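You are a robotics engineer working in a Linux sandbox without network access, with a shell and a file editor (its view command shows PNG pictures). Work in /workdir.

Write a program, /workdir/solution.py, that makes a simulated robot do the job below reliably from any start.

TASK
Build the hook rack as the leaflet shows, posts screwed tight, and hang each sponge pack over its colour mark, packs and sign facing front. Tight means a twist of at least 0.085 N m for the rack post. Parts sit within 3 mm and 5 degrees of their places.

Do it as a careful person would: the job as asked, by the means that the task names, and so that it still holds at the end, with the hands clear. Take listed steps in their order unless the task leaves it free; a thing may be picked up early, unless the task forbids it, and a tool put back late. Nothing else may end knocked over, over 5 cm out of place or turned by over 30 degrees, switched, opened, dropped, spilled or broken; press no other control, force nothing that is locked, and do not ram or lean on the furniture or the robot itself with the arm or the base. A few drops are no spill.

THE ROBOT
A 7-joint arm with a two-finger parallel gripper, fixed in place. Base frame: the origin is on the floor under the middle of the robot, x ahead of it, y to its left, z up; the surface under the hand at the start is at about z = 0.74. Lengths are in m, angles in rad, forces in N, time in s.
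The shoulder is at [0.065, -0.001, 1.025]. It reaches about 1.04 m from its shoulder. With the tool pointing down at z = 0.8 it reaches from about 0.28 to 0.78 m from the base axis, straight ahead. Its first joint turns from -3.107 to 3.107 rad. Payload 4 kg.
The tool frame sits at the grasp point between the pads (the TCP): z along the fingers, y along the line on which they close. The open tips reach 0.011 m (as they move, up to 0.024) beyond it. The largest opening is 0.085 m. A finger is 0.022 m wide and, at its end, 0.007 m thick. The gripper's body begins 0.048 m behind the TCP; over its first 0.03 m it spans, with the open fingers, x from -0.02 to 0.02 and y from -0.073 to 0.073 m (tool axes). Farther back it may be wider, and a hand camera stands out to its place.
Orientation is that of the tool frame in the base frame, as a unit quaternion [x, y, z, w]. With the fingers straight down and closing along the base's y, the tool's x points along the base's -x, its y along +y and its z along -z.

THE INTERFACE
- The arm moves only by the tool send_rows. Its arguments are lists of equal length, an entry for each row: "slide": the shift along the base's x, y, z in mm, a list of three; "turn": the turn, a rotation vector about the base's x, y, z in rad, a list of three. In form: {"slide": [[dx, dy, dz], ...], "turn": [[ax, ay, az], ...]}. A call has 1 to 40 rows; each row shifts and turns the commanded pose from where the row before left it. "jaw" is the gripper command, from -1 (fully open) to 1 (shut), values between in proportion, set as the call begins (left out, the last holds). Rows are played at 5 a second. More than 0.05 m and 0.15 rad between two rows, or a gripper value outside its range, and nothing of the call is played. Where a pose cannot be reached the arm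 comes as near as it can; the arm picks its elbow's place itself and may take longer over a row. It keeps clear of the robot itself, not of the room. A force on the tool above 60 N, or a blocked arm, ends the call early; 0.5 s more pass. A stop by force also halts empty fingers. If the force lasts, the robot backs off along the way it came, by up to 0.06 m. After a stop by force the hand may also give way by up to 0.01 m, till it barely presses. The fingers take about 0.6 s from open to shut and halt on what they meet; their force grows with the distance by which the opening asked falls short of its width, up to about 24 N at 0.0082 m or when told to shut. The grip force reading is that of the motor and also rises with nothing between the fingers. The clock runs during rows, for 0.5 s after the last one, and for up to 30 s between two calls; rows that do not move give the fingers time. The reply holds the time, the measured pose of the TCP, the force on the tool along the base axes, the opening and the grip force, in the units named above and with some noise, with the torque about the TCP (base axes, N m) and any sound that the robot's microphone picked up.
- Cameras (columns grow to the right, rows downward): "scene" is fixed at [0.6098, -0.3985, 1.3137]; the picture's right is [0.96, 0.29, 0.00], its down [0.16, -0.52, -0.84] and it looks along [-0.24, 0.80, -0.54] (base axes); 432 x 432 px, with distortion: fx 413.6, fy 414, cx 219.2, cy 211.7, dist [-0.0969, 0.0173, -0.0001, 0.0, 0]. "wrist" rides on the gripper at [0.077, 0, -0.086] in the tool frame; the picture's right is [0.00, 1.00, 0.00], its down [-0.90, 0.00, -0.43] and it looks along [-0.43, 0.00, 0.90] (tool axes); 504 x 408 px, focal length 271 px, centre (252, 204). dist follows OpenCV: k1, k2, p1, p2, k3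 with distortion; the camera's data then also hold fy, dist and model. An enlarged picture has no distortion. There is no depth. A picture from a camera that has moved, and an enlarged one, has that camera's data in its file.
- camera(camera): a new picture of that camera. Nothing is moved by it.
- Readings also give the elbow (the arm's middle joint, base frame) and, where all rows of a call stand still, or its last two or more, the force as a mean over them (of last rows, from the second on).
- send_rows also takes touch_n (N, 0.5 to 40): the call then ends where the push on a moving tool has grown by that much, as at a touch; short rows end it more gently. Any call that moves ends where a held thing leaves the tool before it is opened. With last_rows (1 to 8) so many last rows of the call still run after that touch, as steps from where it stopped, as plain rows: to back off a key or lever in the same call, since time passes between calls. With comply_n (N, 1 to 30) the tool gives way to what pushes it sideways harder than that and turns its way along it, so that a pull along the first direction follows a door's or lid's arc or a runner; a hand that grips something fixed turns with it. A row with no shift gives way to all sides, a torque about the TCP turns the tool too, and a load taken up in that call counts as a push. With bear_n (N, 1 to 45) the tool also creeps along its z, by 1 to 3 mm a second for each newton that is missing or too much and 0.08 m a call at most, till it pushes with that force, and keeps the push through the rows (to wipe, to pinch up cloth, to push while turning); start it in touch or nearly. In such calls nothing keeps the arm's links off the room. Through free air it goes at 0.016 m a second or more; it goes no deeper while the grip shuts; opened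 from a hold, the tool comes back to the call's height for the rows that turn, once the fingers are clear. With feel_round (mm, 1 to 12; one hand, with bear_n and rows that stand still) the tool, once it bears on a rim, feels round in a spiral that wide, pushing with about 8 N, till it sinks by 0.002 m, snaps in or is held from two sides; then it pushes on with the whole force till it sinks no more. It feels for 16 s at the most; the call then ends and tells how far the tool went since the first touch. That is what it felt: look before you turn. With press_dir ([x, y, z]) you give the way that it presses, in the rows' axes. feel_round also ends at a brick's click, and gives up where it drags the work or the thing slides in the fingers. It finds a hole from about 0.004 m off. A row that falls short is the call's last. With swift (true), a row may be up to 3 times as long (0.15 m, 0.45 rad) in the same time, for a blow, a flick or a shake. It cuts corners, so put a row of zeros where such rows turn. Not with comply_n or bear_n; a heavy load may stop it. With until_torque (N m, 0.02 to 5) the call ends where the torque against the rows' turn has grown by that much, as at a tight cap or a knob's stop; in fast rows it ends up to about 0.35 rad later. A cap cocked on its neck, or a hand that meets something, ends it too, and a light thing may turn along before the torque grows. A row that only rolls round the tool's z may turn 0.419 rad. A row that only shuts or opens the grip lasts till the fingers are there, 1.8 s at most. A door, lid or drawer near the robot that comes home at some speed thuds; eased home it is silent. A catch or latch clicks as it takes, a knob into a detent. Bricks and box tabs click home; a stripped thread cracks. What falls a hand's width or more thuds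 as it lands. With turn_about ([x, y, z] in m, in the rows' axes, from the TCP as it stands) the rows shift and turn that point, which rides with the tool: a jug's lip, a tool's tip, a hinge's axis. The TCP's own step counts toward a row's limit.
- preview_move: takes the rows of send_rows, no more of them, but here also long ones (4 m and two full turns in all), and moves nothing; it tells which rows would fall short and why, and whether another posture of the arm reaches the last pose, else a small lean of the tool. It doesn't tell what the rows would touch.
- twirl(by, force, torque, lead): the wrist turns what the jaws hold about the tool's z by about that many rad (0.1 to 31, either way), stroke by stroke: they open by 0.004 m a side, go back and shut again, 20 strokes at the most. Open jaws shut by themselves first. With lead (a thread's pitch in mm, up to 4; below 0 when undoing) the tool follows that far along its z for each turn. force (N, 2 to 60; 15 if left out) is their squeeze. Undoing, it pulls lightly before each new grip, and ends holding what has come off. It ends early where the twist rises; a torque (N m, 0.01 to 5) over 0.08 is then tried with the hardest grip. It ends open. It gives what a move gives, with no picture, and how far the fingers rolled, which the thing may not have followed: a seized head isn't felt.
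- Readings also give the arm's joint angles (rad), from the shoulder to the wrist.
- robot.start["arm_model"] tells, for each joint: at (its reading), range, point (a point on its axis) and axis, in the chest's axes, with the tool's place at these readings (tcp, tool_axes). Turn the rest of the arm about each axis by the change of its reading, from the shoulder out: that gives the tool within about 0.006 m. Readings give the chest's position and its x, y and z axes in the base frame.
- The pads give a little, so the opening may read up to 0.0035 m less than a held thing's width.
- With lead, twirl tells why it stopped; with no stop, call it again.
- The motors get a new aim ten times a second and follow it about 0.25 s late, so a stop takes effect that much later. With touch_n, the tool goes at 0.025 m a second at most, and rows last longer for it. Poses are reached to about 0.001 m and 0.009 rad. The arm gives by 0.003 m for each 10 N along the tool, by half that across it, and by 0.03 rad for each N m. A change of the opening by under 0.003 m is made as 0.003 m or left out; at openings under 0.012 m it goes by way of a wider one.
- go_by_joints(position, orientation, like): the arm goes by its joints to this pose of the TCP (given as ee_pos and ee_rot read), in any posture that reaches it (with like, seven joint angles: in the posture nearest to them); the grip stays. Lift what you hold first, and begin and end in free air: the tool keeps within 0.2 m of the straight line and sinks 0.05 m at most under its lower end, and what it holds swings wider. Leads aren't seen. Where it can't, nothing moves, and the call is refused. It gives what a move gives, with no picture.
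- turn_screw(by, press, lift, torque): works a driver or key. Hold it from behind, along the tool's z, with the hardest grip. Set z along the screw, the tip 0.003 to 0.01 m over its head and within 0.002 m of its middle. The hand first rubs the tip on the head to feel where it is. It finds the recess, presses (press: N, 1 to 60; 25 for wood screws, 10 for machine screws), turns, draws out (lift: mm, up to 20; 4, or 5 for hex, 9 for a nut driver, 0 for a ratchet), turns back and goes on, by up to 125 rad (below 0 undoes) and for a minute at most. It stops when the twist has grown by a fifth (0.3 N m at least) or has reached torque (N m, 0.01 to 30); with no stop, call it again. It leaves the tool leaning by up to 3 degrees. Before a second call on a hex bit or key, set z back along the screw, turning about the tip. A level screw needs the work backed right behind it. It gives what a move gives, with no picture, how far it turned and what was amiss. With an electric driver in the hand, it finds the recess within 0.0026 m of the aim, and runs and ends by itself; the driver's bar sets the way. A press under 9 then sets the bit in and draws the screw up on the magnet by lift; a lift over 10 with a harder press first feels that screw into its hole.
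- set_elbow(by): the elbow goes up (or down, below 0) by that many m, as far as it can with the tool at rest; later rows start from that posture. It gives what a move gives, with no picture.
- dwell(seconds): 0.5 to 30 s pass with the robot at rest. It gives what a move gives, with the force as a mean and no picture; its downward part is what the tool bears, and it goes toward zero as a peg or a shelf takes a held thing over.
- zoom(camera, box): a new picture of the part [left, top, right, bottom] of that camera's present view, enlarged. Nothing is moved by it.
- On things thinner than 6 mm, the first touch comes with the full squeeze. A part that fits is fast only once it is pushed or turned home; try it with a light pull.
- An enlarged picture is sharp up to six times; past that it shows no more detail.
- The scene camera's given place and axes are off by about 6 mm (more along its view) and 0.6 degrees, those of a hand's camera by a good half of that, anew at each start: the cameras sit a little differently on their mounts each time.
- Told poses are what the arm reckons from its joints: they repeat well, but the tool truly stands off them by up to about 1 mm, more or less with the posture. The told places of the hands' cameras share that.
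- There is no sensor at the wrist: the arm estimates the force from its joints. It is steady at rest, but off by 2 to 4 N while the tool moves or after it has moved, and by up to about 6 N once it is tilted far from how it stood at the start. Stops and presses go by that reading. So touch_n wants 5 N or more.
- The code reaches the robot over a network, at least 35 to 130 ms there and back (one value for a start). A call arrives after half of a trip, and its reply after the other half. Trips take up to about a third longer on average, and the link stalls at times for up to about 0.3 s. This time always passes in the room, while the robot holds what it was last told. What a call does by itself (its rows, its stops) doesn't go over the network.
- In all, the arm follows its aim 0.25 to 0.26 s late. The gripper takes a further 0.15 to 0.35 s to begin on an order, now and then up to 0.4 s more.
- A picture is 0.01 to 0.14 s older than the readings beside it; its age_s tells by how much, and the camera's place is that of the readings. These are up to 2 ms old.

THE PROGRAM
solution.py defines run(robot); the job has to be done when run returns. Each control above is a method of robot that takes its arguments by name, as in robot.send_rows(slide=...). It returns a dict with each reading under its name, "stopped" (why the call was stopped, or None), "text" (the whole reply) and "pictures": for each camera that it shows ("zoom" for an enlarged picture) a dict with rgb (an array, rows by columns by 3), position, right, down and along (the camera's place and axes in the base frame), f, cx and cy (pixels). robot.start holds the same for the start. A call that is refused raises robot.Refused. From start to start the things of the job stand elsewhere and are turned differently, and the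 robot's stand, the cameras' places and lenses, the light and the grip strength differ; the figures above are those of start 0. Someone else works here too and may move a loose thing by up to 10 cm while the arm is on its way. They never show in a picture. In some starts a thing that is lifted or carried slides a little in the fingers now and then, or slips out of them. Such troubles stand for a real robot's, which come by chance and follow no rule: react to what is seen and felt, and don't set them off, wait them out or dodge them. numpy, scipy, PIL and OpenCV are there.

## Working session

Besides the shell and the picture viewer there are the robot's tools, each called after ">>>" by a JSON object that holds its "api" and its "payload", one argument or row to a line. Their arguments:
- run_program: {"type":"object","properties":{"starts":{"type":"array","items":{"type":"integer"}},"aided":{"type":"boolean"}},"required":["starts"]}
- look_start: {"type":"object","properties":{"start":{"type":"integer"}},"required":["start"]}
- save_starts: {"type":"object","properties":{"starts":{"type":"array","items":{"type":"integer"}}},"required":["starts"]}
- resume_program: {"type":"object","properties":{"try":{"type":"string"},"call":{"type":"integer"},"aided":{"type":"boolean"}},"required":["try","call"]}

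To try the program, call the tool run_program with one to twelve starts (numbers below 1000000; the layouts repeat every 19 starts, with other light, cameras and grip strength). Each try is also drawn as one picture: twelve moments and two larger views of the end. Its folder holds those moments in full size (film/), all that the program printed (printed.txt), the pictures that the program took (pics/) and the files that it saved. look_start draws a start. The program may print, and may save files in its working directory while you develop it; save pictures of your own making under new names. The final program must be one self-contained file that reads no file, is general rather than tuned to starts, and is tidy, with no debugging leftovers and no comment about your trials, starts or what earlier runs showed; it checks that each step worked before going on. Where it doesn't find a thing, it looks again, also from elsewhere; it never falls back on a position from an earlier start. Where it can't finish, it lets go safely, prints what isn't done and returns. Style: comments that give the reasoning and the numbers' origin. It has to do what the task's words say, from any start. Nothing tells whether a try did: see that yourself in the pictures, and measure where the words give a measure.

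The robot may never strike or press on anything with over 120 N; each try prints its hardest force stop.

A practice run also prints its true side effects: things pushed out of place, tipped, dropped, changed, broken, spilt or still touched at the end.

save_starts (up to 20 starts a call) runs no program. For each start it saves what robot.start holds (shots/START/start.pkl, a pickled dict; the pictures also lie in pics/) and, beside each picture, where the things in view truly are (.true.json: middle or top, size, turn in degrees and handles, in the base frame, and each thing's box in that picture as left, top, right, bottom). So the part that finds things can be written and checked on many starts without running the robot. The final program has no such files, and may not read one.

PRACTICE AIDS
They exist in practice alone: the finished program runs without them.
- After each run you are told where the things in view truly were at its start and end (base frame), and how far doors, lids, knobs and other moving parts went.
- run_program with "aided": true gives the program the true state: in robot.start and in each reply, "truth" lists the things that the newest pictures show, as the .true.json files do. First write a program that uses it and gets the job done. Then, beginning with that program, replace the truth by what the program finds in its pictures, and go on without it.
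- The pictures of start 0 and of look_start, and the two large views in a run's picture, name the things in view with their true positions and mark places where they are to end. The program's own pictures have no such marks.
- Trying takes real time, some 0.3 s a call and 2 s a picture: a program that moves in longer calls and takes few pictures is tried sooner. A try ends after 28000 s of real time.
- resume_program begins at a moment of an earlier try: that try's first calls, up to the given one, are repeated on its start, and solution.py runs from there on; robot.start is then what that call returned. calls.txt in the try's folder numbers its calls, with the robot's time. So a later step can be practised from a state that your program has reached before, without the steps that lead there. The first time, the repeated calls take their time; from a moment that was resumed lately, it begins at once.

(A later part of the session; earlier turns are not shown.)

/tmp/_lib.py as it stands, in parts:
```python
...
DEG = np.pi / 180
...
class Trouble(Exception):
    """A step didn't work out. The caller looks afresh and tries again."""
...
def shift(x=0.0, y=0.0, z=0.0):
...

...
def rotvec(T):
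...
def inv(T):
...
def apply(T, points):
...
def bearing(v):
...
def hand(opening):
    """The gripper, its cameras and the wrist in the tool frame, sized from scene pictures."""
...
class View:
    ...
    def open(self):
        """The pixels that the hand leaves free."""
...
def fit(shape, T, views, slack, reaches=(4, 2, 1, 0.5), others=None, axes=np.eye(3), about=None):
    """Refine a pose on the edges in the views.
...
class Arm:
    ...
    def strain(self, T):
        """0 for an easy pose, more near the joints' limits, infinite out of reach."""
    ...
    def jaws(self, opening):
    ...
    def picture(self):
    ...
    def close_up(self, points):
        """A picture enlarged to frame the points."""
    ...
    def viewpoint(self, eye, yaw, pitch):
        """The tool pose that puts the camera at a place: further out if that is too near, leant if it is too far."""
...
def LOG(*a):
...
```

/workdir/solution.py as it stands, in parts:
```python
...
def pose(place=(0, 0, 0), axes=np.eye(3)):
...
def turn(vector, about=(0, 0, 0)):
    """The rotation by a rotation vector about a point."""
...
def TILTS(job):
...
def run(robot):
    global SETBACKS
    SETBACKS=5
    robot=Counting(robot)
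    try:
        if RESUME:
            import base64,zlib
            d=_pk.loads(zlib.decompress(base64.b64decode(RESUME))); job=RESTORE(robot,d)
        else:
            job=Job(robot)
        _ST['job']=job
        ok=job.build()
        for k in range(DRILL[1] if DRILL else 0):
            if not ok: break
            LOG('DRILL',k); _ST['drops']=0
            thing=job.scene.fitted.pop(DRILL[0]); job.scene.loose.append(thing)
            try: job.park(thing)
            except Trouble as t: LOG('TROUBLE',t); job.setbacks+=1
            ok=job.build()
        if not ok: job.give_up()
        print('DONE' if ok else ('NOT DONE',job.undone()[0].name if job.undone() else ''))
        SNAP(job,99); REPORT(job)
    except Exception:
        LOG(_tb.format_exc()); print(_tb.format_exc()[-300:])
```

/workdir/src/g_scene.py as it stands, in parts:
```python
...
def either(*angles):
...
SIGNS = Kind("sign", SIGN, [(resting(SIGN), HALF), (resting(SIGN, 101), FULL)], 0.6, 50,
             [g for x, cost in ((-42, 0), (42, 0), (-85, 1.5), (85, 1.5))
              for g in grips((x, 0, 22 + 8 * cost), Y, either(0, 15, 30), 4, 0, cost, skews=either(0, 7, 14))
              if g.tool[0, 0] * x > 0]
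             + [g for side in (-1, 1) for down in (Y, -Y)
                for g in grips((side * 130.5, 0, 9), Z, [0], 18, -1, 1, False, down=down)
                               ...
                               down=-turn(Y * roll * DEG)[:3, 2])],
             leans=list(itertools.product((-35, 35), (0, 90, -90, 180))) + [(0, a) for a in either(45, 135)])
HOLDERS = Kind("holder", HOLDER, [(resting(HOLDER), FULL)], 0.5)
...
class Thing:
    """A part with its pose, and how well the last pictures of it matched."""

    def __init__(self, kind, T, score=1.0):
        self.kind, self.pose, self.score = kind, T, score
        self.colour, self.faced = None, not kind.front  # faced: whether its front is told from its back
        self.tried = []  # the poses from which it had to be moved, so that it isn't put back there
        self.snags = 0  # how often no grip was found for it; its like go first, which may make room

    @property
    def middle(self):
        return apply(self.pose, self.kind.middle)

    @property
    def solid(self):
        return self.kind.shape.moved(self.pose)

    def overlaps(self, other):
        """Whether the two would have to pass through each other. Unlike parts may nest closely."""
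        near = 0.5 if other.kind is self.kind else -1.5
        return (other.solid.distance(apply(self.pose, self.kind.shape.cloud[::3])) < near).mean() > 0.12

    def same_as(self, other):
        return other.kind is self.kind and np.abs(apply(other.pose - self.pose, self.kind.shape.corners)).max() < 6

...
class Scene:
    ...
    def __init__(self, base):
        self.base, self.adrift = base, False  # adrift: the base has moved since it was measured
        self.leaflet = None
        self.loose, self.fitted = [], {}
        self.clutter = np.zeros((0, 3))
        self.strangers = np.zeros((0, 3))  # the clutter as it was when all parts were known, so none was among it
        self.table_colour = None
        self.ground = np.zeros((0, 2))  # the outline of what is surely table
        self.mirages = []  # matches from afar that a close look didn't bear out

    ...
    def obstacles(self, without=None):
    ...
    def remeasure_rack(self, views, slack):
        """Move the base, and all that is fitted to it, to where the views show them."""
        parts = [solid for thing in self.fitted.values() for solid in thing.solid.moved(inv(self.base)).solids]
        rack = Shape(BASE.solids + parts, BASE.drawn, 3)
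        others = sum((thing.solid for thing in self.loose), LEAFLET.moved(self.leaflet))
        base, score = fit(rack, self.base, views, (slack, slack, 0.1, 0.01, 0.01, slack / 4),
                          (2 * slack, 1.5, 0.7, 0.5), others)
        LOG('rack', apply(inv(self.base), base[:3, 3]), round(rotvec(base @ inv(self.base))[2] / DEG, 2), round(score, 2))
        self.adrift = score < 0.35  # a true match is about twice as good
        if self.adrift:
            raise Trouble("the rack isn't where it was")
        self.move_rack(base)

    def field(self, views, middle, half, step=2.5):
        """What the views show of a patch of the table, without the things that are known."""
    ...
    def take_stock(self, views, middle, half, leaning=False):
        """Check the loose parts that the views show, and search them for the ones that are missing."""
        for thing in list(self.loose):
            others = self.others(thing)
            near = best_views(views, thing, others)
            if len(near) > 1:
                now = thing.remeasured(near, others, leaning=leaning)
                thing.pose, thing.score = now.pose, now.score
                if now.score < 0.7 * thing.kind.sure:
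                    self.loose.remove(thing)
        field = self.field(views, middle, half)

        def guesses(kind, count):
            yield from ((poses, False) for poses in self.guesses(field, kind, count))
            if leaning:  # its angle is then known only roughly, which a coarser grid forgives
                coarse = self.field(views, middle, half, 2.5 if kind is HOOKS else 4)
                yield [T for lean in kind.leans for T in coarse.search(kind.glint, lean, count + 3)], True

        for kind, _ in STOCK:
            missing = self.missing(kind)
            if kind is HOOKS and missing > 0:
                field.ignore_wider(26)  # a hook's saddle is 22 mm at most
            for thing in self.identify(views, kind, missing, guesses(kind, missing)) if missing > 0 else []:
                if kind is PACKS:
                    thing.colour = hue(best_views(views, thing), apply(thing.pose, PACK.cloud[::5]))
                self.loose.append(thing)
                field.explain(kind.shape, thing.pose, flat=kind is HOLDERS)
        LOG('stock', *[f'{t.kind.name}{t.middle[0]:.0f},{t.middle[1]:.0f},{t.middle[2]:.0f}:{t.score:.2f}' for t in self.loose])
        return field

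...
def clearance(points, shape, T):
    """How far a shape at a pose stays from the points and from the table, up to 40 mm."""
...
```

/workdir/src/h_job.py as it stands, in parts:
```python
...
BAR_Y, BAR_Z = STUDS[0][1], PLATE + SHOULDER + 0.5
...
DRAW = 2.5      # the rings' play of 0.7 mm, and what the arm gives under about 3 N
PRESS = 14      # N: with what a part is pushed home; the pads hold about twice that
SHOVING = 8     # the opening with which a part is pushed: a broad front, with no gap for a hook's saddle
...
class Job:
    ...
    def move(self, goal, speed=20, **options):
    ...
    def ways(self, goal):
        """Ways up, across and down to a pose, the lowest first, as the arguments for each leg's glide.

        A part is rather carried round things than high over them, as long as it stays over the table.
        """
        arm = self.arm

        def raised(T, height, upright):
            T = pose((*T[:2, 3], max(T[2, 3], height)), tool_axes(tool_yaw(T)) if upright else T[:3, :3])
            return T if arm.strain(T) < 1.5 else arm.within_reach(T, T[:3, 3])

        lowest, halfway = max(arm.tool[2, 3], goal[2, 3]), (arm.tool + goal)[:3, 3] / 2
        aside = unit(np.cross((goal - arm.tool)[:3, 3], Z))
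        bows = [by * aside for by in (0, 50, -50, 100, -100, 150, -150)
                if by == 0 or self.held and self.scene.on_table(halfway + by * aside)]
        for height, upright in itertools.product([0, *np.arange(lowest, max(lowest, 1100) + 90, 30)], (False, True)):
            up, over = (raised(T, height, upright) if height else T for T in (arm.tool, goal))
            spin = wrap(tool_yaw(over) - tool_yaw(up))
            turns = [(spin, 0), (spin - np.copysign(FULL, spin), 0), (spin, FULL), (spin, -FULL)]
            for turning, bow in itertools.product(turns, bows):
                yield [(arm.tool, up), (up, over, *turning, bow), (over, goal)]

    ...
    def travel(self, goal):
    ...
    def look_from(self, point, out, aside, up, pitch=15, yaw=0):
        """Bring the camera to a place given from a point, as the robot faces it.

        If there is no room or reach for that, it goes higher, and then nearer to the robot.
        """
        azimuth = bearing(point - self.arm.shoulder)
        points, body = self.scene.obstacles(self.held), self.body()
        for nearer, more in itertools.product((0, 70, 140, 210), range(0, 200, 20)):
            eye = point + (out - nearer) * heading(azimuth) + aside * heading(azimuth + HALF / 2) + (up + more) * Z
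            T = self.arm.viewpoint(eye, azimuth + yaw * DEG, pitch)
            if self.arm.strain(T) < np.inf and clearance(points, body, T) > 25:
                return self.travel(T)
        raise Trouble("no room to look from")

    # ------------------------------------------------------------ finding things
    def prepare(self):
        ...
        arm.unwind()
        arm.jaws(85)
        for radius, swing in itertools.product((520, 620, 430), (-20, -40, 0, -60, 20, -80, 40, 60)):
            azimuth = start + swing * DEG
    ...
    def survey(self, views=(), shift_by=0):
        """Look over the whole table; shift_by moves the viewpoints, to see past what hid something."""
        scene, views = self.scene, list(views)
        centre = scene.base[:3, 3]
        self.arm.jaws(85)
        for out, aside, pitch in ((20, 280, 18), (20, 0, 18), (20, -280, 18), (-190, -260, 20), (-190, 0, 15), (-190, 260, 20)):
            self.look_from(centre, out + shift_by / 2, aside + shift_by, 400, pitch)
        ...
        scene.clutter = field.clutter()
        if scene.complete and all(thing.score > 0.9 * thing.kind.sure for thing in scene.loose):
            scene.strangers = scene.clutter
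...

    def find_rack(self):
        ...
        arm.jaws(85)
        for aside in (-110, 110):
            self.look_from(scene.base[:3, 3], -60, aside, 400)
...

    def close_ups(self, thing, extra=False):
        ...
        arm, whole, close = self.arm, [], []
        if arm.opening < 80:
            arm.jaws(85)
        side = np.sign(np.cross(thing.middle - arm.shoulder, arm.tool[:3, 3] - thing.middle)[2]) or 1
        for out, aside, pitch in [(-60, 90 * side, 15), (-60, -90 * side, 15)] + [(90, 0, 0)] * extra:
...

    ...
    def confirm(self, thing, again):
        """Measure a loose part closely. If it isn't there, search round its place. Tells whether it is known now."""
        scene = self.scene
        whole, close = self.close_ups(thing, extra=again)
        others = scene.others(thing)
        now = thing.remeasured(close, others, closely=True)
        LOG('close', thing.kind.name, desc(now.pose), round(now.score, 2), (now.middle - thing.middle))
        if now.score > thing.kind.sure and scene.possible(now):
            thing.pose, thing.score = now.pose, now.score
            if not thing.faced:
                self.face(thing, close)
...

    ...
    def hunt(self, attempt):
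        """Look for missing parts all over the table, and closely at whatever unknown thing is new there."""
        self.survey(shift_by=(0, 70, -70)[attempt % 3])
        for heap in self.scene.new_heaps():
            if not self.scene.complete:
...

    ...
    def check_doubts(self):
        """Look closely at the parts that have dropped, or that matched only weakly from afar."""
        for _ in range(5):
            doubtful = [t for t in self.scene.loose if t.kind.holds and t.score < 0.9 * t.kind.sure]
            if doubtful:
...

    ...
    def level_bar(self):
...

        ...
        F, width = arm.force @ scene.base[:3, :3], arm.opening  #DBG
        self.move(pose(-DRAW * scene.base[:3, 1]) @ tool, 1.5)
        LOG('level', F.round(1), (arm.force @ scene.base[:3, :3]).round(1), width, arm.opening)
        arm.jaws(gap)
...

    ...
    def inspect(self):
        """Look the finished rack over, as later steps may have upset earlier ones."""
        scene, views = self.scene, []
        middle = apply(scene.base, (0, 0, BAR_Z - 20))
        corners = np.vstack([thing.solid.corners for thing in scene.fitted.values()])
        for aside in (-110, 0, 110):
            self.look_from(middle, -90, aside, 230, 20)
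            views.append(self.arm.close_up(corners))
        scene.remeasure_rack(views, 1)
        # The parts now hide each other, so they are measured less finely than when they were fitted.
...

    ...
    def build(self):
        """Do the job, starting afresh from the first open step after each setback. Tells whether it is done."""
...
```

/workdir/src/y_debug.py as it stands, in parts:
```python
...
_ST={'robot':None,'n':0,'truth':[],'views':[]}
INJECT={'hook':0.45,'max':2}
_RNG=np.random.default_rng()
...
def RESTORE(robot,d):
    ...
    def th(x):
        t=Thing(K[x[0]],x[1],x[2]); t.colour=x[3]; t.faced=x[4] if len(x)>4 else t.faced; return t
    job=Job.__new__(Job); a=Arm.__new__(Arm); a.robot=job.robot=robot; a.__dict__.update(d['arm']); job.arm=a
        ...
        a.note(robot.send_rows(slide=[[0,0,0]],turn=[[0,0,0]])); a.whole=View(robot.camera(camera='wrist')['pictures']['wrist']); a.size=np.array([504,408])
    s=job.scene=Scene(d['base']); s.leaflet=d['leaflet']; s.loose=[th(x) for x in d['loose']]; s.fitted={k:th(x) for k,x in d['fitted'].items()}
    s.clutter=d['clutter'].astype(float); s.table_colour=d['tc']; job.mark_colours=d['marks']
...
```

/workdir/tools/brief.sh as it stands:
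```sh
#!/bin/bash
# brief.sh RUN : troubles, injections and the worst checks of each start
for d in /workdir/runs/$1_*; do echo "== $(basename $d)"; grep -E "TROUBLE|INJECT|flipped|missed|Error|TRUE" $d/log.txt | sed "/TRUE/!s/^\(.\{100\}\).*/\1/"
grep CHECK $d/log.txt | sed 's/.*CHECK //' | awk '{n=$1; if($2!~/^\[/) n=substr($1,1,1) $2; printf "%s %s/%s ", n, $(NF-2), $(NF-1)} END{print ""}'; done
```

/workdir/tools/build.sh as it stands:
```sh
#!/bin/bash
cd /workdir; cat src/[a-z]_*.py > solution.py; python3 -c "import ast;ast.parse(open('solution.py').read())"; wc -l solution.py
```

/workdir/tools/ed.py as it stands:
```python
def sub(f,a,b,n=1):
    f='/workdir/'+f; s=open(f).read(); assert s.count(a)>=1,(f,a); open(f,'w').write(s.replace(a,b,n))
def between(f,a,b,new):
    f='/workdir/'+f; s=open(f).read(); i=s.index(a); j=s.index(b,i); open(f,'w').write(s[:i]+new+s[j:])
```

View /workdir/view/a.png

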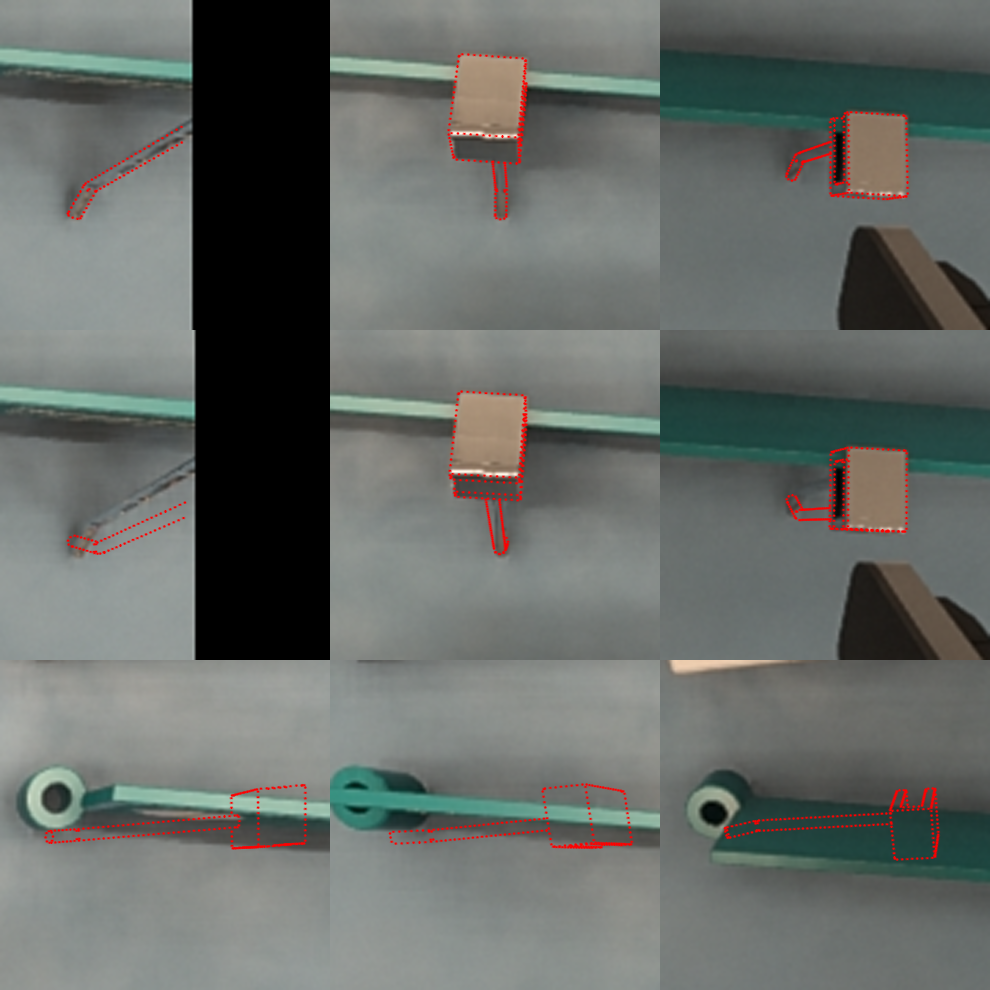

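```bash
cd /workdir; cat > /tmp/e1.py <<'E'
exec(open('/workdir/tools/ed.py').read())
G='src/g_scene.py'; H='src/h_job.py'
sub(G,'itertools.product((-35, 35), (0, 90, -90, 180))','itertools.product(either(35, 60), (0, 90, -90, 180))')
sub(G,'''        """Whether the two would have to pass through each other. Unlike parts may nest closely."""
        near = 0.5 if other.kind is self.kind else -1.5
''','''        """Whether the two would have to pass through each other.

        Unlike parts may nest closely, and so seem to enter each other. The sign is too thin to allow for that.
        """
        near = 0.5 if other.kind is self.kind else -0.3 if other.kind is SIGNS else -1.5
''')
sub(G,'''        self.tried = []  #''','''        self.strayed = False  # it has dropped or been pushed, and hasn't been seen closely since
        self.tried = []  #''')
sub(G,'''    def overlaps(self, other):''','''    @property
    def doubtful(self):
        return self.strayed or self.score < 0.9 * self.kind.sure

    def overlaps(self, other):''')
sub(G,'''                self.loose.append(thing)
                field.explain''','''                thing.strayed = self.counted
                self.loose.append(thing)
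                field.explain''')
sub(G,'''        LOG('stock', ''','''        self.counted = True
        LOG('stock', ''')
sub(G,'''        self.loose, self.fitted = [], {}
''','''        self.loose, self.fitted = [], {}
        self.counted = False  # whether the parts have been searched for once
''')
sub(G,'''        base, score = fit(rack, self.base, views, (slack, slack, 0.1, 0.01, 0.01, slack / 4),
                          (2 * slack, 1.5, 0.7, 0.5), others)
        LOG('rack', apply(inv(self.base), base[:3, 3]), round(rotvec(base @ inv(self.base))[2] / DEG, 2), round(score, 2))
''','''        near, far = (fit(rack, self.base, views, (by, by, 0.1, 0.01, 0.01, by / 4), (*reaches, 1.5, 0.7, 0.5), others)
                     for by, reaches in ((slack, [2 * slack]), (6, [8, 4])))
        base, score = far if far[1] > near[1] + 0.1 else near  # it hardly moves unless it was knocked
        LOG('rack', apply(inv(self.base), base[:3, 3]), round(rotvec(base @ inv(self.base))[2] / DEG, 2), round(score, 2), round(far[1] - near[1], 2))
''')
sub(H,'all(thing.score > 0.9 * thing.kind.sure for thing in scene.loose)','not any(thing.doubtful for thing in scene.loose)')
sub(H,'if t.kind.holds and t.score < 0.9 * t.kind.sure]','if t.kind.holds and t.doubtful]')
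sub(H,'''            thing.pose, thing.score = now.pose, now.score
            if not thing.faced:''','''            thing.pose, thing.score, thing.strayed = now.pose, now.score, False
            if not thing.faced:''')
# the fingers open only at the viewpoint
sub(H,'''        If there is no room or reach for that, it goes higher, and then nearer to the robot.
        """
        azimuth = bearing(point - self.arm.shoulder)
        points, body = self.scene.obstacles(self.held), self.body()
''','''        If there is no room or reach for that, it goes higher, and then nearer to the robot. The fingers
        open out of the picture only there, as they may not have the room where the hand comes from.
        """
        arm = self.arm
        azimuth, points = bearing(point - arm.shoulder), self.scene.obstacles()
''')
sub(H,'''            T = self.arm.viewpoint(eye, azimuth + yaw * DEG, pitch)
            if self.arm.strain(T) < np.inf and clearance(points, body, T) > 25:
                return self.travel(T)
        raise Trouble("no room to look from")
''','''            T = arm.viewpoint(eye, azimuth + yaw * DEG, pitch)
            if arm.strain(T) < np.inf and clearance(points, hand(85), T) > 25:
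                break
        else:
            raise Trouble("no room to look from")
        self.travel(T)
        if arm.opening < 80:
            arm.jaws(85)

    def round_the_rack(self):
        """Bring the camera to three places over the rack, one after the other."""
        for aside in (-110, 0, 110):
            yield self.look_from(apply(self.scene.base, (0, 0, BAR_Z - 20)), -90, aside, 230, 20)
''')
sub(H,'''        centre = scene.base[:3, 3]
        self.arm.jaws(85)
''','''        centre = scene.base[:3, 3]
''')
sub(H,'''        arm.jaws(85)
        for aside in (-110, 110):''','''        for aside in (-110, 110):''')
sub(H,'''        if arm.opening < 80:
            arm.jaws(85)
        side =''','''        side =''')
sub(H,'''        """Look for missing parts all over the table, and closely at whatever unknown thing is new there."""
        self.survey(shift_by=(0, 70, -70)[attempt % 3])
''','''        """Look for missing parts in the rack and all over the table, and closely at whatever unknown thing is new."""
        views = [self.arm.picture() for _ in self.round_the_rack()] if self.scene.fitted else []
        self.survey(views, (0, 70, -70)[attempt % 3])
        self.check_doubts()
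''')
sub(H,'''        scene, views = self.scene, []
        middle = apply(scene.base, (0, 0, BAR_Z - 20))
        corners = np.vstack([thing.solid.corners for thing in scene.fitted.values()])
        for aside in (-110, 0, 110):
            self.look_from(middle, -90, aside, 230, 20)
            views.append(self.arm.close_up(corners))
''','''        scene = self.scene
        corners = np.vstack([thing.solid.corners for thing in scene.fitted.values()])
        views = [self.arm.close_up(corners) for _ in self.round_the_rack()]
''')
sub(H,'''        A part is rather carried round things than high over them, as long as it stays over the table.
''','''        A part is rather carried round things than high over them, as long as it stays over the table.
        A hand that has reached under something has to draw back along its fingers first.
''')
sub(H,'''        for height, upright in itertools.product([0, *np.arange(lowest, max(lowest, 1100) + 90, 30)], (False, True)):
            up, over = (raised(T, height, upright) if height else T for T in (arm.tool, goal))
''','''        starts = [arm.tool @ shift(z=-back) for back in (0, 60, 120, 180)]
        heights = [0, *np.arange(lowest, max(lowest, 1100) + 90, 30)]
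        for start, height, upright in itertools.product(starts, heights, (False, True)):
            up, over = (raised(T, height, upright) if height else T for T in (start, goal))
''')
sub(H,'''                yield [(arm.tool, up), (up, over, *turning, bow), (over, goal)]''','''                yield [(arm.tool, start)] * (start is not starts[0]) + [(start, up), (up, over, *turning, bow), (over, goal)]''')
E
python3 /tmp/e1.py; grep -n "thing.score" src/h_job.py; grep -n "look_from" src/h_job.py
```

```text
271:            thing.pose, thing.score, thing.strayed = now.pose, now.score, False
276:        if again and thing.score > 0:
561:                    thing.score = 1.0  # the first choice among its like from now on
617:        thing.score, thing.snags = 0.0, 0  # it will have to be looked for
653:            thing.faced, thing.score = not thing.kind.front, 0.0
662:                self.confirm(min(doubtful, key=lambda thing: thing.score), True)
845:            thing.pose, thing.score = now.pose, now.score
138:    def look_from(self, point, out, aside, up, pitch=15, yaw=0):
160:            yield self.look_from(apply(self.scene.base, (0, 0, BAR_Z - 20)), -90, aside, 230, 20)
184:            self.look_from(marks.mean(0), out, aside, 320, pitch, yaw)
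203:            self.look_from(centre, out + shift_by / 2, aside + shift_by, 400, pitch)
222:            self.look_from(scene.base[:3, 3], -60, aside, 400)
234:            self.look_from(thing.middle, out, aside, 220, pitch)
246:                self.look_from(thing.middle, out, aside, 220, 15 - out / 7)
```

```bash
cd /workdir; cat > /tmp/e2.py <<'E'
exec(open('/workdir/tools/ed.py').read())
G='src/g_scene.py'; H='src/h_job.py'; D='src/y_debug.py'
sub(G,"# it has dropped or been pushed, and hasn't been seen closely since","# it had gone missing, and no close look has yet confirmed that this is it")
sub(D,"INJECT={'hook':0.45,'max':2}","INJECT={}")
sub(D,"t.colour=x[3];","t.colour=x[3]; t.strayed=x[0]=='hook' and x[2]<0.55;")
sub(D,"s.leaflet=d['leaflet'];","s.leaflet=d['leaflet']; s.counted=True;")
E
python3 /tmp/e2.py; cat tools/resume.sh; bash tools/resume.sh 031_start17 5_1
```

```text
#!/bin/bash
# resume.sh run snap
cd /workdir; bash tools/build.sh >/dev/null
python3 - "$1" "$2" <<'P'
import sys,base64,zlib,pickle
b=open(f'runs/{sys.argv[1]}/snap{sys.argv[2]}.pkl','rb').read()
s=open('solution.py').read().replace('RESUME=None','RESUME='+repr(base64.b64encode(zlib.compress(b))))
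open('solution.py','w').write(s); print('call',pickle.loads(b)['n'],len(s))
P
call 344 384661
```

>>> {"api": "resume_program", "payload": {
  "try": "031_start17",
  "call": 344,
  "aided": true
}}

```text
start 17: the program ran to its end; ended at 1254 s after 214 calls; force stops 0; side effects: none; picture: runs/032_start17/film.png
truly, at the start (base frame, m): hook rack base middle [0.494, 0.395, 0.751], turned -35.0 degrees; notched bar middle [0.331, 0.287, 0.749], turned -44.0 degrees; saddle hook middle [0.492, 0.178, 0.746], turned -135.0 degrees; saddle hook middle [0.558, 0.117, 0.771], turned -54.0 degrees; saddle hook middle [0.584, 0.08, 0.771], turned -54.0 degrees; pink sponge pack middle [0.297, 0.489, 0.785], turned -37.0 degrees; orange sponge pack middle [0.333, 0.54, 0.785], turned -65.0 degrees; purple sponge pack middle [0.184, 0.398, 0.785], turned -48.0 degrees; hook rack sign middle [0.405, 0.3, 0.766], turned -45.0 degrees; rack post middle [0.699, 0.293, 0.818], turned 105.0 degrees; rack post middle [0.677, 0.225, 0.75], turned 171.0 degrees; label feeder middle [0.294, 0.733, 0.777], turned -45.0 degrees; hook rack leaflet middle [0.696, 0.571, 0.873], turned -29.0 degrees; hook holder middle [0.575, 0.13, 0.76], turned -54.0 degrees
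truly, at the end (base frame, m): hook rack base middle [0.493, 0.395, 0.751], turned -35.0 degrees; notched bar middle [0.513, 0.423, 0.881], turned 145.0 degrees; saddle hook middle [0.496, 0.4, 0.876], turned -35.0 degrees; saddle hook middle [0.44, 0.44, 0.876], turned -35.0 degrees; saddle hook middle [0.554, 0.359, 0.876], turned -35.0 degrees; pink sponge pack middle [0.437, 0.436, 0.838], turned -35.0 degrees; orange sponge pack middle [0.493, 0.395, 0.838], turned -35.0 degrees; purple sponge pack middle [0.551, 0.355, 0.838], turned -34.0 degrees; hook rack sign middle [0.513, 0.423, 0.916], turned -35.0 degrees; rack post middle [0.411, 0.496, 0.831], turned -12.0 degrees; rack post middle [0.616, 0.352, 0.831], turned -73.0 degrees; hook holder middle [0.576, 0.13, 0.76], turned -54.0 degrees; hook rack leaflet middle [0.696, 0.571, 0.873], turned -29.0 degrees; address label middle [0.25, 0.688, 0.815], turned -45.0 degrees
truly, parts that move: brown carton back top flap turns from 90 (shut) to 0 (open) degrees: 0 at the start, 0 to 0 on the way, 0 at the end; brown carton back wall turns from 90 (shut) to 0 (open) degrees: 178 at the start, 178 to 178 on the way, 178 at the end; brown carton back bottom flap turns from 90 (shut) to 0 (open) degrees: 0 at the start, 0 to 0 on the way, 0 at the end; brown carton right bottom flap turns from 90 (shut) to 0 (open) degrees: -0 at the start, -0 to -0 on the way, -0 at the end; brown carton right wall turns from 90 (shut) to 0 (open) degrees: 2 at the start, 2 to 2 on the way, 2 at the end
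DONE
```

```bash
cd /workdir; bash tools/brief.sh 032; grep " rack " runs/032_start17/log.txt | awk '{print $NF}' | tr '\n' ' '; bash tools/resume.sh 031_start5 3_2
```

```text
== 032_start17
[558] TRUE bar[0,34,141]y-180t1 hook[0,6,136]y0t4 hook[-69,6,136]y0t4 hook[71,5,136]y0t4 pack[-69,1,98]y0t1 pack[0,0,98]y0t1 pack[70,1,98]y1t1 sign[0,34,176]y0t1 post[-125,36,91]y23t0 post[125,35,91]y-38t0
rhook 0.8/0.75 lpack 1.3/0.71 mpack 1.1/0.77 rpack 0.6/0.77 sign 1.6/0.85 lpost 0.8/0.59 rpost 2.1/0.67 bar 0.6/0.7 lhook 1.3/0.62 mhook 1.2/0.61 rhook 0.9/0.51 lpack 1.2/0.69 mpack 1.7/0.7 rpack 1.3/0.69 sign 1.1/0.74 
0.01 0.0 -0.0 0.0 0.0 0.0 -0.0 0.0 0.0 0.0 -0.0 call 281 338953
```

>>> {"api": "resume_program", "payload": {
  "try": "031_start5",
  "call": 281,
  "aided": true
}}

```text
start 5: the program ran to its end; ended at 1281 s after 346 calls; force stops 0; side effects: none; picture: runs/033_start5/film.png
truly, at the start (base frame, m): hook rack base middle [0.465, 0.463, 0.751], turned -55.0 degrees; notched bar middle [0.494, 0.606, 0.749], turned -48.0 degrees; saddle hook middle [0.538, 0.224, 0.771], turned -19.0 degrees; saddle hook middle [0.581, 0.21, 0.771], turned -19.0 degrees; saddle hook middle [0.623, 0.196, 0.771], turned -19.0 degrees; pink sponge pack middle [0.25, 0.587, 0.785], turned -64.0 degrees; orange sponge pack middle [0.342, 0.674, 0.785], turned 152.0 degrees; purple sponge pack middle [0.176, 0.486, 0.785], turned -164.0 degrees; hook rack sign middle [0.388, 0.355, 0.766], turned -40.0 degrees; rack post middle [0.688, 0.347, 0.818], turned 100.0 degrees; rack post middle [0.69, 0.267, 0.818], turned 155.0 degrees; hook holder middle [0.588, 0.231, 0.76], turned -19.0 degrees; lip balm middle [0.714, 0.085, 0.773], turned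 -45.0 degrees; face cream jar middle [0.765, 0.136, 0.762], turned -45.0 degrees; roll-on perfume middle [0.813, 0.184, 0.78], turned -45.0 degrees; serum bottle middle [0.857, 0.228, 0.784], turned -45.0 degrees
truly, at the end (base frame, m): hook rack base middle [0.465, 0.463, 0.751], turned -55.0 degrees; notched bar middle [0.493, 0.483, 0.881], turned -55.0 degrees; saddle hook middle [0.43, 0.524, 0.876], turned -55.0 degrees; saddle hook middle [0.509, 0.408, 0.876], turned -55.0 degrees; saddle hook middle [0.47, 0.466, 0.876], turned -55.0 degrees; pink sponge pack middle [0.427, 0.522, 0.838], turned -55.0 degrees; orange sponge pack middle [0.465, 0.463, 0.838], turned -54.0 degrees; purple sponge pack middle [0.505, 0.405, 0.838], turned -55.0 degrees; hook rack sign middle [0.493, 0.482, 0.916], turned -56.0 degrees; rack post middle [0.423, 0.586, 0.831], turned 146.0 degrees; rack post middle [0.565, 0.38, 0.831], turned 174.0 degrees; hook holder middle [0.588, 0.23, 0.76], turned -18.0 degrees
truly, parts that move: brown carton back wall turns from 90 (shut) to 0 (open) degrees: 178 at the start, 178 to 178 on the way, 178 at the end; brown carton back bottom flap turns from 90 (shut) to 0 (open) degrees: 0 at the start, 0 to 0 on the way, 0 at the end; brown carton back top flap turns from 90 (shut) to 0 (open) degrees: 0 at the start, 0 to 0 on the way, 0 at the end; brown carton right wall turns from 90 (shut) to 0 (open) degrees: 2 at the start, 2 to 2 on the way, 2 at the end; brown carton right bottom flap turns from 90 (shut) to 0 (open) degrees: -0 at the start, -0 to -0 on the way, -0 at the end; brown carton right top flap turns from 90 (shut) to 0 (open) degrees: -0 at the start, -0 to -0 on the way, -0 at the end
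DONE
```

```bash
cd /workdir; bash tools/brief.sh 033; grep -E "stock|shove|plan" runs/033_start5/log.txt | cut -c1-200 | head -14; cat src/a_head.py src/b_shape.py src/i_run.py
```

```text
== 033_start5
[627] TRUE bar[0,34,141]y0t1 hook[-70,6,136]y0t5 hook[70,4,136]y0t5 hook[0,6,136]y0t5 pack[-70,3,98]y0t2 pack[0,0,98]y1t2 pack[70,-1,98]y0t2 sign[0,34,176]y-1t1 post[-125,36,91]y-159t0 post[125,34,91]y-131t0
lhook 0.7/0.7 mhook 1.1/0.75 rhook 1.1/0.74 lpack 0.7/0.74 mpack 2.0/0.74 rpack 1.6/0.72 sign 1.0/0.84 lpost 1.4/0.55 rpost 0.5/0.62 bar 1.1/0.71 lhook 1.2/0.59 mhook 1.4/0.62 rhook 1.3/0.55 lpack 1.2/0.66 mpack 1.1/0.7 rpack 1.0/0.68 sign 1.2/0.8 
[301] stock sign387,355,767:0.87 pack175,485,786:0.75 pack341,673,785:0.77 pack249,586,786:0.77 holder587,230,761:0.78 hook622,196,770:0.59 hook391,548,758:0.62 hook689,534,753:0.35
[310] stock sign387,355,767:0.87 pack175,485,786:0.75 pack341,673,785:0.77 pack249,586,786:0.77 holder587,230,761:0.78 hook622,196,770:0.59 hook391,548,758:0.62
[349] stock sign387,354,767:0.78 pack175,485,786:0.75 pack341,672,785:0.77 pack249,586,785:0.70 holder586,230,761:0.78 hook622,195,771:0.56 hook391,548,758:0.52 hook429,524,877:0.68
[365] plan hook True 0.93 (12.6, 28.6, array([ 0.,  0., -1.]), array([680.64,   0.01,   1.36,   1.22]), array([693.84,   0.  ,   1.45,   1.23]))
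[392] plan hook True 1.62 (12.6, 28.6, array([ 0.,  0., -1.]), array([607.22,  -0.06,   0.96,  -0.63]), array([675.14,   0.  ,   1.38,  -1.81]))
[423] plan hook True inf None
[423] plan hook False inf None
[423] plan hook False inf None
[423] plan hook False 3.55 (3.5, 19.5, array([-0.94, -0.34, -0.  ]), array([624.54,   0.28,   0.98,   1.63]), array([560.69,   0.09,   0.59,   2.85]))
[445] plan hook True 3.25 (12.6, 28.6, array([-0.71,  0.  , -0.71]), array([640.03,  -0.78,   1.3 ,   2.09]), array([656.99,  -0.76,   1.45,  -1.11]))
[478] plan pack True 1.75 (44, 60, array([ 0.,  0., -1.]), array([622.82,   0.  ,   1.07,  -0.8 ]), array([653.49,  -0.  ,   1.25,  -0.36]))
[509] plan pack True 3.01 (44, 60, array([ 0.  , -0.17, -0.98]), array([679.72,   0.02,   1.08,  -0.1 ]), array([685.56,  -0.04,   1.52,   2.92]))
[540] plan pack True 2.63 (44, 60, array([ 0.  , -0.17, -0.98]), array([460.19,  -0.18,   0.54,  -2.42]), array([673.5 ,  -0.02,   1.48,  -0.12]))
[575] plan sign True 1.91 (4, 20, array([ 0.,  0., -1.]), array([486.48,   0.  ,   0.68,  -1.45]), array([677.24,  -0.  ,   1.44,  -1.74]))
"""Build the hook rack: posts, notched bar, hooks, sponge packs, sign.

The wrist camera is first calibrated on the rack's base. The parts are then found by matching
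models of their edges to its pictures. Each part is measured closely before it is gripped, once
more in the fingers before it is fitted, and again after it has been let go.

Lengths are in mm and angles in rad unless a name or a comment says otherwise. A pose is a
4 x 4 matrix in the robot's base frame.
"""
import itertools
from contextlib import suppress
from functools import cached_property, lru_cache

import cv2
import numpy as np
from scipy.optimize import linprog
from scipy.spatial import ConvexHull, cKDTree
from scipy.spatial.transform import Rotation

X, Y, Z = np.eye(3)
DEG = np.pi / 180
TABLE = 740.0  # height of the work surface, as given with the robot


class Trouble(Exception):
    """A step didn't work out. The caller looks afresh and tries again."""


# ---------------------------------------------------------------- poses

def unit(v):
    return v / np.maximum(np.linalg.norm(v, axis=-1, keepdims=True), 1e-9)


def cross(a, b):
    """As np.cross, which is slow for single vectors."""
    return np.array([a[1] * b[2] - a[2] * b[1], a[2] * b[0] - a[0] * b[2], a[0] * b[1] - a[1] * b[0]])


def pose(place=(0, 0, 0), axes=np.eye(3)):
    T = np.eye(4)
    T[:3, :3], T[:3, 3] = axes, place
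    return T


def shift(x=0.0, y=0.0, z=0.0):
    return pose((x, y, z))


def turn(vector, about=(0, 0, 0)):
    """The rotation by a rotation vector about a point."""
    R = cv2.Rodrigues(np.asarray(vector, float))[0]
    return pose(about - R @ about, R)


def rotvec(T):
    return Rotation.from_matrix(T[:3, :3]).as_rotvec()


def inv(T):
    return pose(-T[:3, :3].T @ T[:3, 3], T[:3, :3].T)


def apply(T, points):
    return np.asarray(points, float) @ T[:3, :3].T + T[:3, 3]


def frame(z, y):
    """Axes (as columns) with the given z, and with y as near to the given one as can be."""
    x = unit(np.cross(y, z))
    return np.column_stack([x, np.cross(unit(z), x), unit(z)])


def heading(angle):
    return np.array([np.cos(angle), np.sin(angle), 0.0])


def bearing(v):
    return np.arctan2(v[1], v[0])


def wrap(angle):
    return (angle + np.pi) % (2 * np.pi) - np.pi


def angle_between(a, b):
    return np.arccos(np.clip(unit(a) @ unit(b), -1, 1))


# ---------------------------------------------------------------- shapes

def box(xs, ys, zs):
    """A solid between the given limits: its pose, its half sizes, and whether it is round."""
    limits = np.sort(np.array([xs, ys, zs], float))
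    return pose(limits.mean(1)), np.diff(limits)[:, 0] / 2, False


def rod(a, b, radius):
    """A cylinder from a to b. With a pair for the radius it is a beam of those half sizes."""
    a, b = np.array(a, float), np.array(b, float)
    along = unit(b - a)
    axes = frame(along, np.cross(along, X) if abs(along[0]) < 0.9 else Y)
    half = [*np.broadcast_to(radius, 2), np.linalg.norm(b - a) / 2]
    return pose((a + b) / 2, axes), np.array(half), np.isscalar(radius)


def line(*corners, step=2.5):
    """Samples of a chain of straight edges, as rows of place and direction."""
    rows = []
    for a, b in zip(np.array(corners, float), np.array(corners[1:], float)):
        n = max(1, round(np.linalg.norm(b - a) / step))
        rows += [[*(a + (b - a) * (i + 0.5) / n), *unit(b - a)] for i in range(n)]
    return np.array(rows)


def circle(middle, radius, axis=Z, step=1.5):
    u, v, _ = frame(axis, Y if abs(axis[1]) < 0.9 else X).T
    a = np.linspace(0, 2 * np.pi, max(8, round(2 * np.pi * radius / step)), endpoint=False)[:, None]
    return np.hstack([middle + radius * (np.cos(a) * u + np.sin(a) * v),
                      np.cos(a) * v - np.sin(a) * u])


class Shape:
    """A union of boxes and cylinders, with further edges (holes, print) drawn on it."""

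    def __init__(self, solids, drawn=(), step=2.5):
        self.solids, self.drawn, self.step = list(solids), list(drawn), step
        self.axes = np.array([s[0][:3, :3] for s in solids])
        self.middle = np.array([s[0][:3, 3] for s in solids])
        self.half = np.array([s[1] for s in solids])[:, None]
        self.round = np.array([s[2] for s in solids])[:, None]

    def moved(self, T):
        return Shape([(T @ P, half, is_round) for P, half, is_round in self.solids])

    def __add__(self, other):
        return Shape(self.solids + other.solids)

    def local(self, points):
        return (points - self.middle[:, None]) @ self.axes

    def distance(self, points):
        """How far each point lies outside the shape (below 0: inside)."""
        p = np.abs(self.local(points))
        radial = np.hypot(p[..., 0], p[..., 1])
        p[..., 0] = np.where(self.round, radial, p[..., 0])
        p[..., 1] *= ~self.round
        p -= self.half
        outside = np.maximum(p, 0)
        deepest = np.maximum(np.maximum(p[..., 0], p[..., 1]), p[..., 2])
        return (np.sqrt(np.einsum("...i,...i", outside, outside)) + np.minimum(deepest, 0)).min(0)

    def hides(self, points, eye, grow):
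        """Which points the shape, grown by that much, hides from the eye."""
        p = self.local(points)
        d = self.local(eye[None]) - p + 1e-9
        half = np.maximum(self.half + grow, 0.05)
        a, b = (-half - p) / d, (half - p) / d
        enter, leave = np.minimum(a, b).max(-1), np.maximum(a, b).min(-1)
        dd, pd = (d[..., :2] ** 2).sum(-1), (p[..., :2] * d[..., :2]).sum(-1)
        root = pd ** 2 - dd * ((p[..., :2] ** 2).sum(-1) - half[..., 0] ** 2)
        width = np.sqrt(np.maximum(root, 0))
        enter = np.where(self.round, np.maximum(enter, (-pd - width) / dd), enter)
        leave = np.where(self.round, np.minimum(leave, (-pd + width) / dd), leave)
        return (np.maximum(enter, 0) < np.minimum(leave, 1)).any(0)

    @cached_property
    def corners(self):
        signs = np.array(list(itertools.product((-1, 1), repeat=3)))
        ring = np.array([[*heading(a)[:2], z] for a in np.arange(12) * np.pi / 6 for z in (-1, 1)])
        return np.vstack([apply(P, half * (ring if is_round else signs))
                          for P, half, is_round in self.solids])

    @cached_property
    def cloud(self):
        """Points over the surface, close enough that no finger fits between them."""
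        clouds = []
        for P, half, is_round in self.solids:
            ticks = [np.linspace(-h, h, 2 + int(h / max(self.step, 2))) for h in half]
            p = np.stack(np.meshgrid(*ticks), -1).reshape(-1, 3)
            p = p[(np.abs(p) >= half - 1e-6).any(1)]
            if is_round:
                p[:, :2] *= half[0] / np.maximum(np.hypot(p[:, :1], p[:, 1:2]), half[0])
            clouds.append(apply(P, p))
        return np.vstack(clouds)

    @cached_property
    def creases(self):
        """The edges that don't depend on the viewpoint."""
        rows = []
        for P, half, is_round in self.solids:
            if is_round:
                rows += [circle(apply(P, side * half * Z), half[0], P[:3, 2]) for side in (-1, 1)]
                continue
            for k, a, b in itertools.product(range(3), (-1, 1), (-1, 1)):
                ends = np.roll([[-1, a, b], [1, a, b]], k, axis=1) * half
                rows.append(line(*apply(P, ends), step=self.step))
        edges = np.vstack(rows)
        # Of eight points round a true edge two or six are inside; round a flat seam four are.
        u = unit(np.cross(edges[:, 3:], [0.31, 0.57, 0.76]))
        v = np.cross(edges[:, 3:], u)
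        inside = sum(self.distance(edges[:, :3] + 0.2 * (np.cos(a) * u + np.sin(a) * v)) < 0
                     for a in np.arange(8) * np.pi / 4)
        return np.vstack([edges[(inside != 4) & (inside != 8)], *self.drawn])

    @cached_property
    def spines(self):
        """Samples along the cylinders' axes, as rows of place, direction and radius."""
        rows = [np.zeros((0, 7))]
        for P, half, is_round in self.solids:
            if is_round:
                axis = line(*apply(P, [-half * Z, half * Z]), step=min(self.step, 2.5))
                rows.append(np.column_stack([axis, np.full(len(axis), half[0])]))
        return np.vstack(rows)

    def edges(self, eye):
        """The edges that show from a point, with the cylinders' outlines."""
        place, along, radius = self.spines[:, :3], self.spines[:, 3:6], self.spines[:, 6:]
        aside = unit(np.cross(along, place - eye)) * radius
        edges = np.vstack([self.creases, np.hstack([place + aside, along]),
                           np.hstack([place - aside, along])])
        return edges[~self.hides(edges[:, :3], eye, -0.2)]



def run(robot):
    job, done = Job(robot), False
    try:
        done = job.build()
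    finally:
        if done:
            print("The rack is built, and every part was seen in its place.")
        else:
            job.give_up()
            print("Not done:", ", ".join(slot.name for slot in job.undone()) or "the last check of the rack")
```

```bash
cd /workdir; for d in runs/03[0-3]_*; do if grep -q " level " $d/log.txt; then echo "== $d"; sed -n '/ level /,$p' $d/log.txt | grep -E "level|CHECK (bar|.* hook)|TRUE" | sed 's/pack.*//; s/CHECK//' | cut -c1-130; fi; done
```

```text
== runs/030_start13
[446] level [-1.1 -2.9  1.9] [-1.2 -0.3  2.1] 6.0 6.0
[455]  bar [ 0.09 -1.05  1.46] [1.35 0.16 0.01] 1.8 0.86 994.9
[455]  left hook [ 0.2  -0.83 -0.82] [ 1.01 -0.08  0.05] 1.2 0.62 994.9
[455]  middle hook [-0.91 -0.99 -0.72] [ 0.92  0.49 -0.11] 1.5 0.62 994.9
[455]  right hook [ 0.08 -1.13 -0.77] [ 1.24  0.16 -0.28] 1.4 0.59 994.9
[467] TRUE bar[0,34,141]y0t0 hook[71,4,136]y0t4 hook[-70,5,136]y0t4 hook[-1,5,136]y0t4 
== runs/030_start17
[674] level [ 1.1 -0.1  1. ] [1.3 3.9 0.9] 5.8999999999999995 5.8999999999999995
[683]  bar [-0.22 -0.21  0.6 ] [0.42 0.1  0.18] 0.7 0.7 1441.7
[683]  left hook [-0.22 -0.91 -0.53] [ 0.47 -0.26  0.05] 1.1 0.6 1441.7
[683]  middle hook [ 0.27 -0.97 -0.21] [ 0.49 -0.61 -0.02] 1.0 0.58 1441.7
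[683]  right hook [-0.27 -0.67 -0.56] [ 0.82  3.37 -0.58] 0.9 0.51 1441.7
[685] TRUE bar[-1,35,141]y-180t0 hook[69,6,137]y0t4 hook[-71,5,137]y0t4 hook[0,6,137]y0t4 
== runs/030_start4
[406] level [-1.2 -0.1 -0.2] [-3.4  4.6 -1.4] 6.0 6.0
[425]  bar [0.05 0.86 1.21] [-9.   -0.15 -0.23] 1.5 0.69 917.5
[434]  bar [ 0.02 -0.4   1.23] [0.8  0.03 0.07] 1.3 0.66 930.8
[434]  left hook [-0.93 -0.59 -0.33] [ 2.26 -0.19  1.45] 1.1 0.46 930.8
[434]  middle hook [-0.49 -0.71 -0.69] [1.2  1.63 0.21] 1.1 0.53 930.8
[434]  right hook [-0.52 -0.94 -0.5 ] [ 1.23  0.49 -0.01] 1.2 0.51 930.8
[436] TRUE bar[0,35,141]y0t1 hook[70,6,136]y0t4 hook[0,6,136]y0t4 hook[-70,5,136]y0t4 
== runs/031_start15
[480] level [-0.9 -0.3  2.2] [-0.7  3.4  1.5] 6.1000000000000005 6.1000000000000005
[489]  bar [-0.47  0.13 -0.13] [0.75 0.54 0.32] 0.5 0.68 1019.4
[489]  left hook [-0.36 -0.94 -0.4 ] [0.71 0.13 0.17] 1.1 0.6 1019.4
[489]  middle hook [ 0.2  -1.01 -0.27] [0.88 0.11 0.16] 1.1 0.61 1019.4
[489]  right hook [-0.11 -0.94 -0.28] [ 0.74  1.3  -0.38] 1.0 0.59 1019.4
[491] TRUE bar[0,34,141]y0t1 hook[0,5,136]y0t4 hook[-71,6,136]y0t4 hook[70,5,136]y0t4 
== runs/031_start2
[521] level [-1.1  1.2 -0.7] [-0.1  5.3 -0.7] 5.8999999999999995 5.8999999999999995
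[530]  bar [ 0.16 -1.18  1.71] [ 1.46 -0.05 -0.08] 2.1 0.74 1107.7
[530]  left hook [ 0.42 -1.23 -0.36] [ 1.14 -0.42 -0.01] 1.3 0.56 1107.7
[530]  middle hook [ 0.58 -1.4  -0.24] [1.28 0.12 0.17] 1.5 0.58 1107.7
[530]  right hook [-0.51 -1.32 -0.41] [ 0.94  0.59 -0.12] 1.5 0.54 1107.7
[532] TRUE bar[1,34,141]y0t1 hook[70,5,136]y0t4 hook[-70,5,136]y0t4 hook[1,5,136]y0t4 
== runs/032_start17
[546] level [ 0.7 -0.5  0.8] [-0.6  3.5  1.1] 5.8999999999999995 5.8999999999999995
[556]  bar [ 0.28 -0.24  0.52] [0.88 0.47 0.37] 0.6 0.7 1237.1
[556]  left hook [ 0.51 -1.21 -0.07] [ 0.7  -0.17  0.14] 1.3 0.62 1237.1
[556]  middle hook [-0.26 -1.14  0.13] [ 0.53 -0.22  0.12] 1.2 0.61 1237.1
[556]  right hook [-0.16 -0.93  0.08] [ 0.68  1.46 -0.4 ] 0.9 0.51 1237.1
[558] TRUE bar[0,34,141]y-180t1 hook[0,6,136]y0t4 hook[-69,6,136]y0t4 hook[71,5,136]y0t4 
== runs/033_start5
[615] level [ 0.6 -0.4  2. ] [1.5 4.9 2.3] 6.0 6.0
[625]  bar [ 0.02 -0.65  0.93] [1.19 0.09 0.1 ] 1.1 0.71 1265.3
[625]  left hook [ 0.51 -0.95 -0.61] [1.03 0.05 0.24] 1.2 0.59 1265.3
[625]  middle hook [ 0.54 -1.07 -0.66] [ 1.17 -0.05 -0.01] 1.4 0.62 1265.3
[625]  right hook [ 0.52 -0.81 -0.88] [ 1.07 -0.19 -0.06] 1.3 0.55 1265.3
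[627] TRUE bar[0,34,141]y0t1 hook[-70,6,136]y0t5 hook[70,4,136]y0t5 hook[0,6,136]y0t5 
```

```bash
cd /workdir; cat > /tmp/e3.py <<'E'
exec(open('/workdir/tools/ed.py').read())
H='src/h_job.py'
sub(H,"        self.move(pose(-DRAW * scene.base[:3, 1]) @ tool, 1.5)\n",
"""        past_square = turn(-scene.base[:3, 0] * OVERTILT, bar.pose[:3, 3])
        self.move(pose(-DRAW * scene.base[:3, 1]) @ past_square @ tool, 1.5)
""")
sub(H,"PRESS = 14 ","OVERTILT = 2 * DEG  # what the pads give\nPRESS = 14 ")
E
python3 /tmp/e3.py; bash tools/resume.sh 033_start5 99; python3 - <<'E'
s=open('/workdir/solution.py').read()
s=s.replace("        ok=job.build()\n        for k in","        global OVERTILT\n        for v in (0,2,3.5):\n            OVERTILT=v*DEG; ok=job.build(); TILTS(job)\n        for k in")
open('/workdir/solution.py','w').write(s)
E
```

```text
call 625 370131
```

>>> {"api": "resume_program", "payload": {
  "try": "033_start5",
  "call": 625,
  "aided": true
}}

```text
start 5: the program ran to its end; ended at 1411 s after 52 calls; force stops 0; side effects: none; picture: runs/034_start5/film.png
truly, at the start (base frame, m): hook rack base middle [0.465, 0.463, 0.751], turned -55.0 degrees; notched bar middle [0.494, 0.606, 0.749], turned -48.0 degrees; saddle hook middle [0.538, 0.224, 0.771], turned -19.0 degrees; saddle hook middle [0.581, 0.21, 0.771], turned -19.0 degrees; saddle hook middle [0.623, 0.196, 0.771], turned -19.0 degrees; pink sponge pack middle [0.25, 0.587, 0.785], turned -64.0 degrees; orange sponge pack middle [0.342, 0.674, 0.785], turned 152.0 degrees; purple sponge pack middle [0.176, 0.486, 0.785], turned -164.0 degrees; hook rack sign middle [0.388, 0.355, 0.766], turned -40.0 degrees; rack post middle [0.688, 0.347, 0.818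], turned 100.0 degrees; rack post middle [0.69, 0.267, 0.818], turned 155.0 degrees; hook holder middle [0.588, 0.231, 0.76], turned -19.0 degrees; lip balm middle [0.714, 0.085, 0.773], turned -45.0 degrees; face cream jar middle [0.765, 0.136, 0.762], turned -45.0 degrees; roll-on perfume middle [0.813, 0.184, 0.78], turned -45.0 degrees; serum bottle middle [0.857, 0.228, 0.784], turned -45.0 degrees
truly, at the end (base frame, m): hook rack base middle [0.465, 0.463, 0.751], turned -55.0 degrees; notched bar middle [0.494, 0.483, 0.882], turned -55.0 degrees; saddle hook middle [0.43, 0.524, 0.876], turned -55.0 degrees; saddle hook middle [0.51, 0.408, 0.876], turned -55.0 degrees; saddle hook middle [0.47, 0.466, 0.876], turned -55.0 degrees; pink sponge pack middle [0.427, 0.521, 0.837], turned -55.0 degrees; orange sponge pack middle [0.465, 0.462, 0.837], turned -54.0 degrees; purple sponge pack middle [0.505, 0.405, 0.837], turned -55.0 degrees; hook rack sign middle [0.493, 0.482, 0.917], turned -55.0 degrees; rack post middle [0.423, 0.586, 0.831], turned 146.0 degrees; rack post middle [0.565, 0.38, 0.831], turned 174.0 degrees; hook holder middle [0.588, 0.23, 0.76], turned -18.0 degrees
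truly, parts that move: brown carton back bottom flap turns from 90 (shut) to 0 (open) degrees: 0 at the start, 0 to 0 on the way, 0 at the end; brown carton back wall turns from 90 (shut) to 0 (open) degrees: 178 at the start, 178 to 178 on the way, 178 at the end; brown carton back top flap turns from 90 (shut) to 0 (open) degrees: 0 at the start, 0 to 0 on the way, 0 at the end
DONE
```

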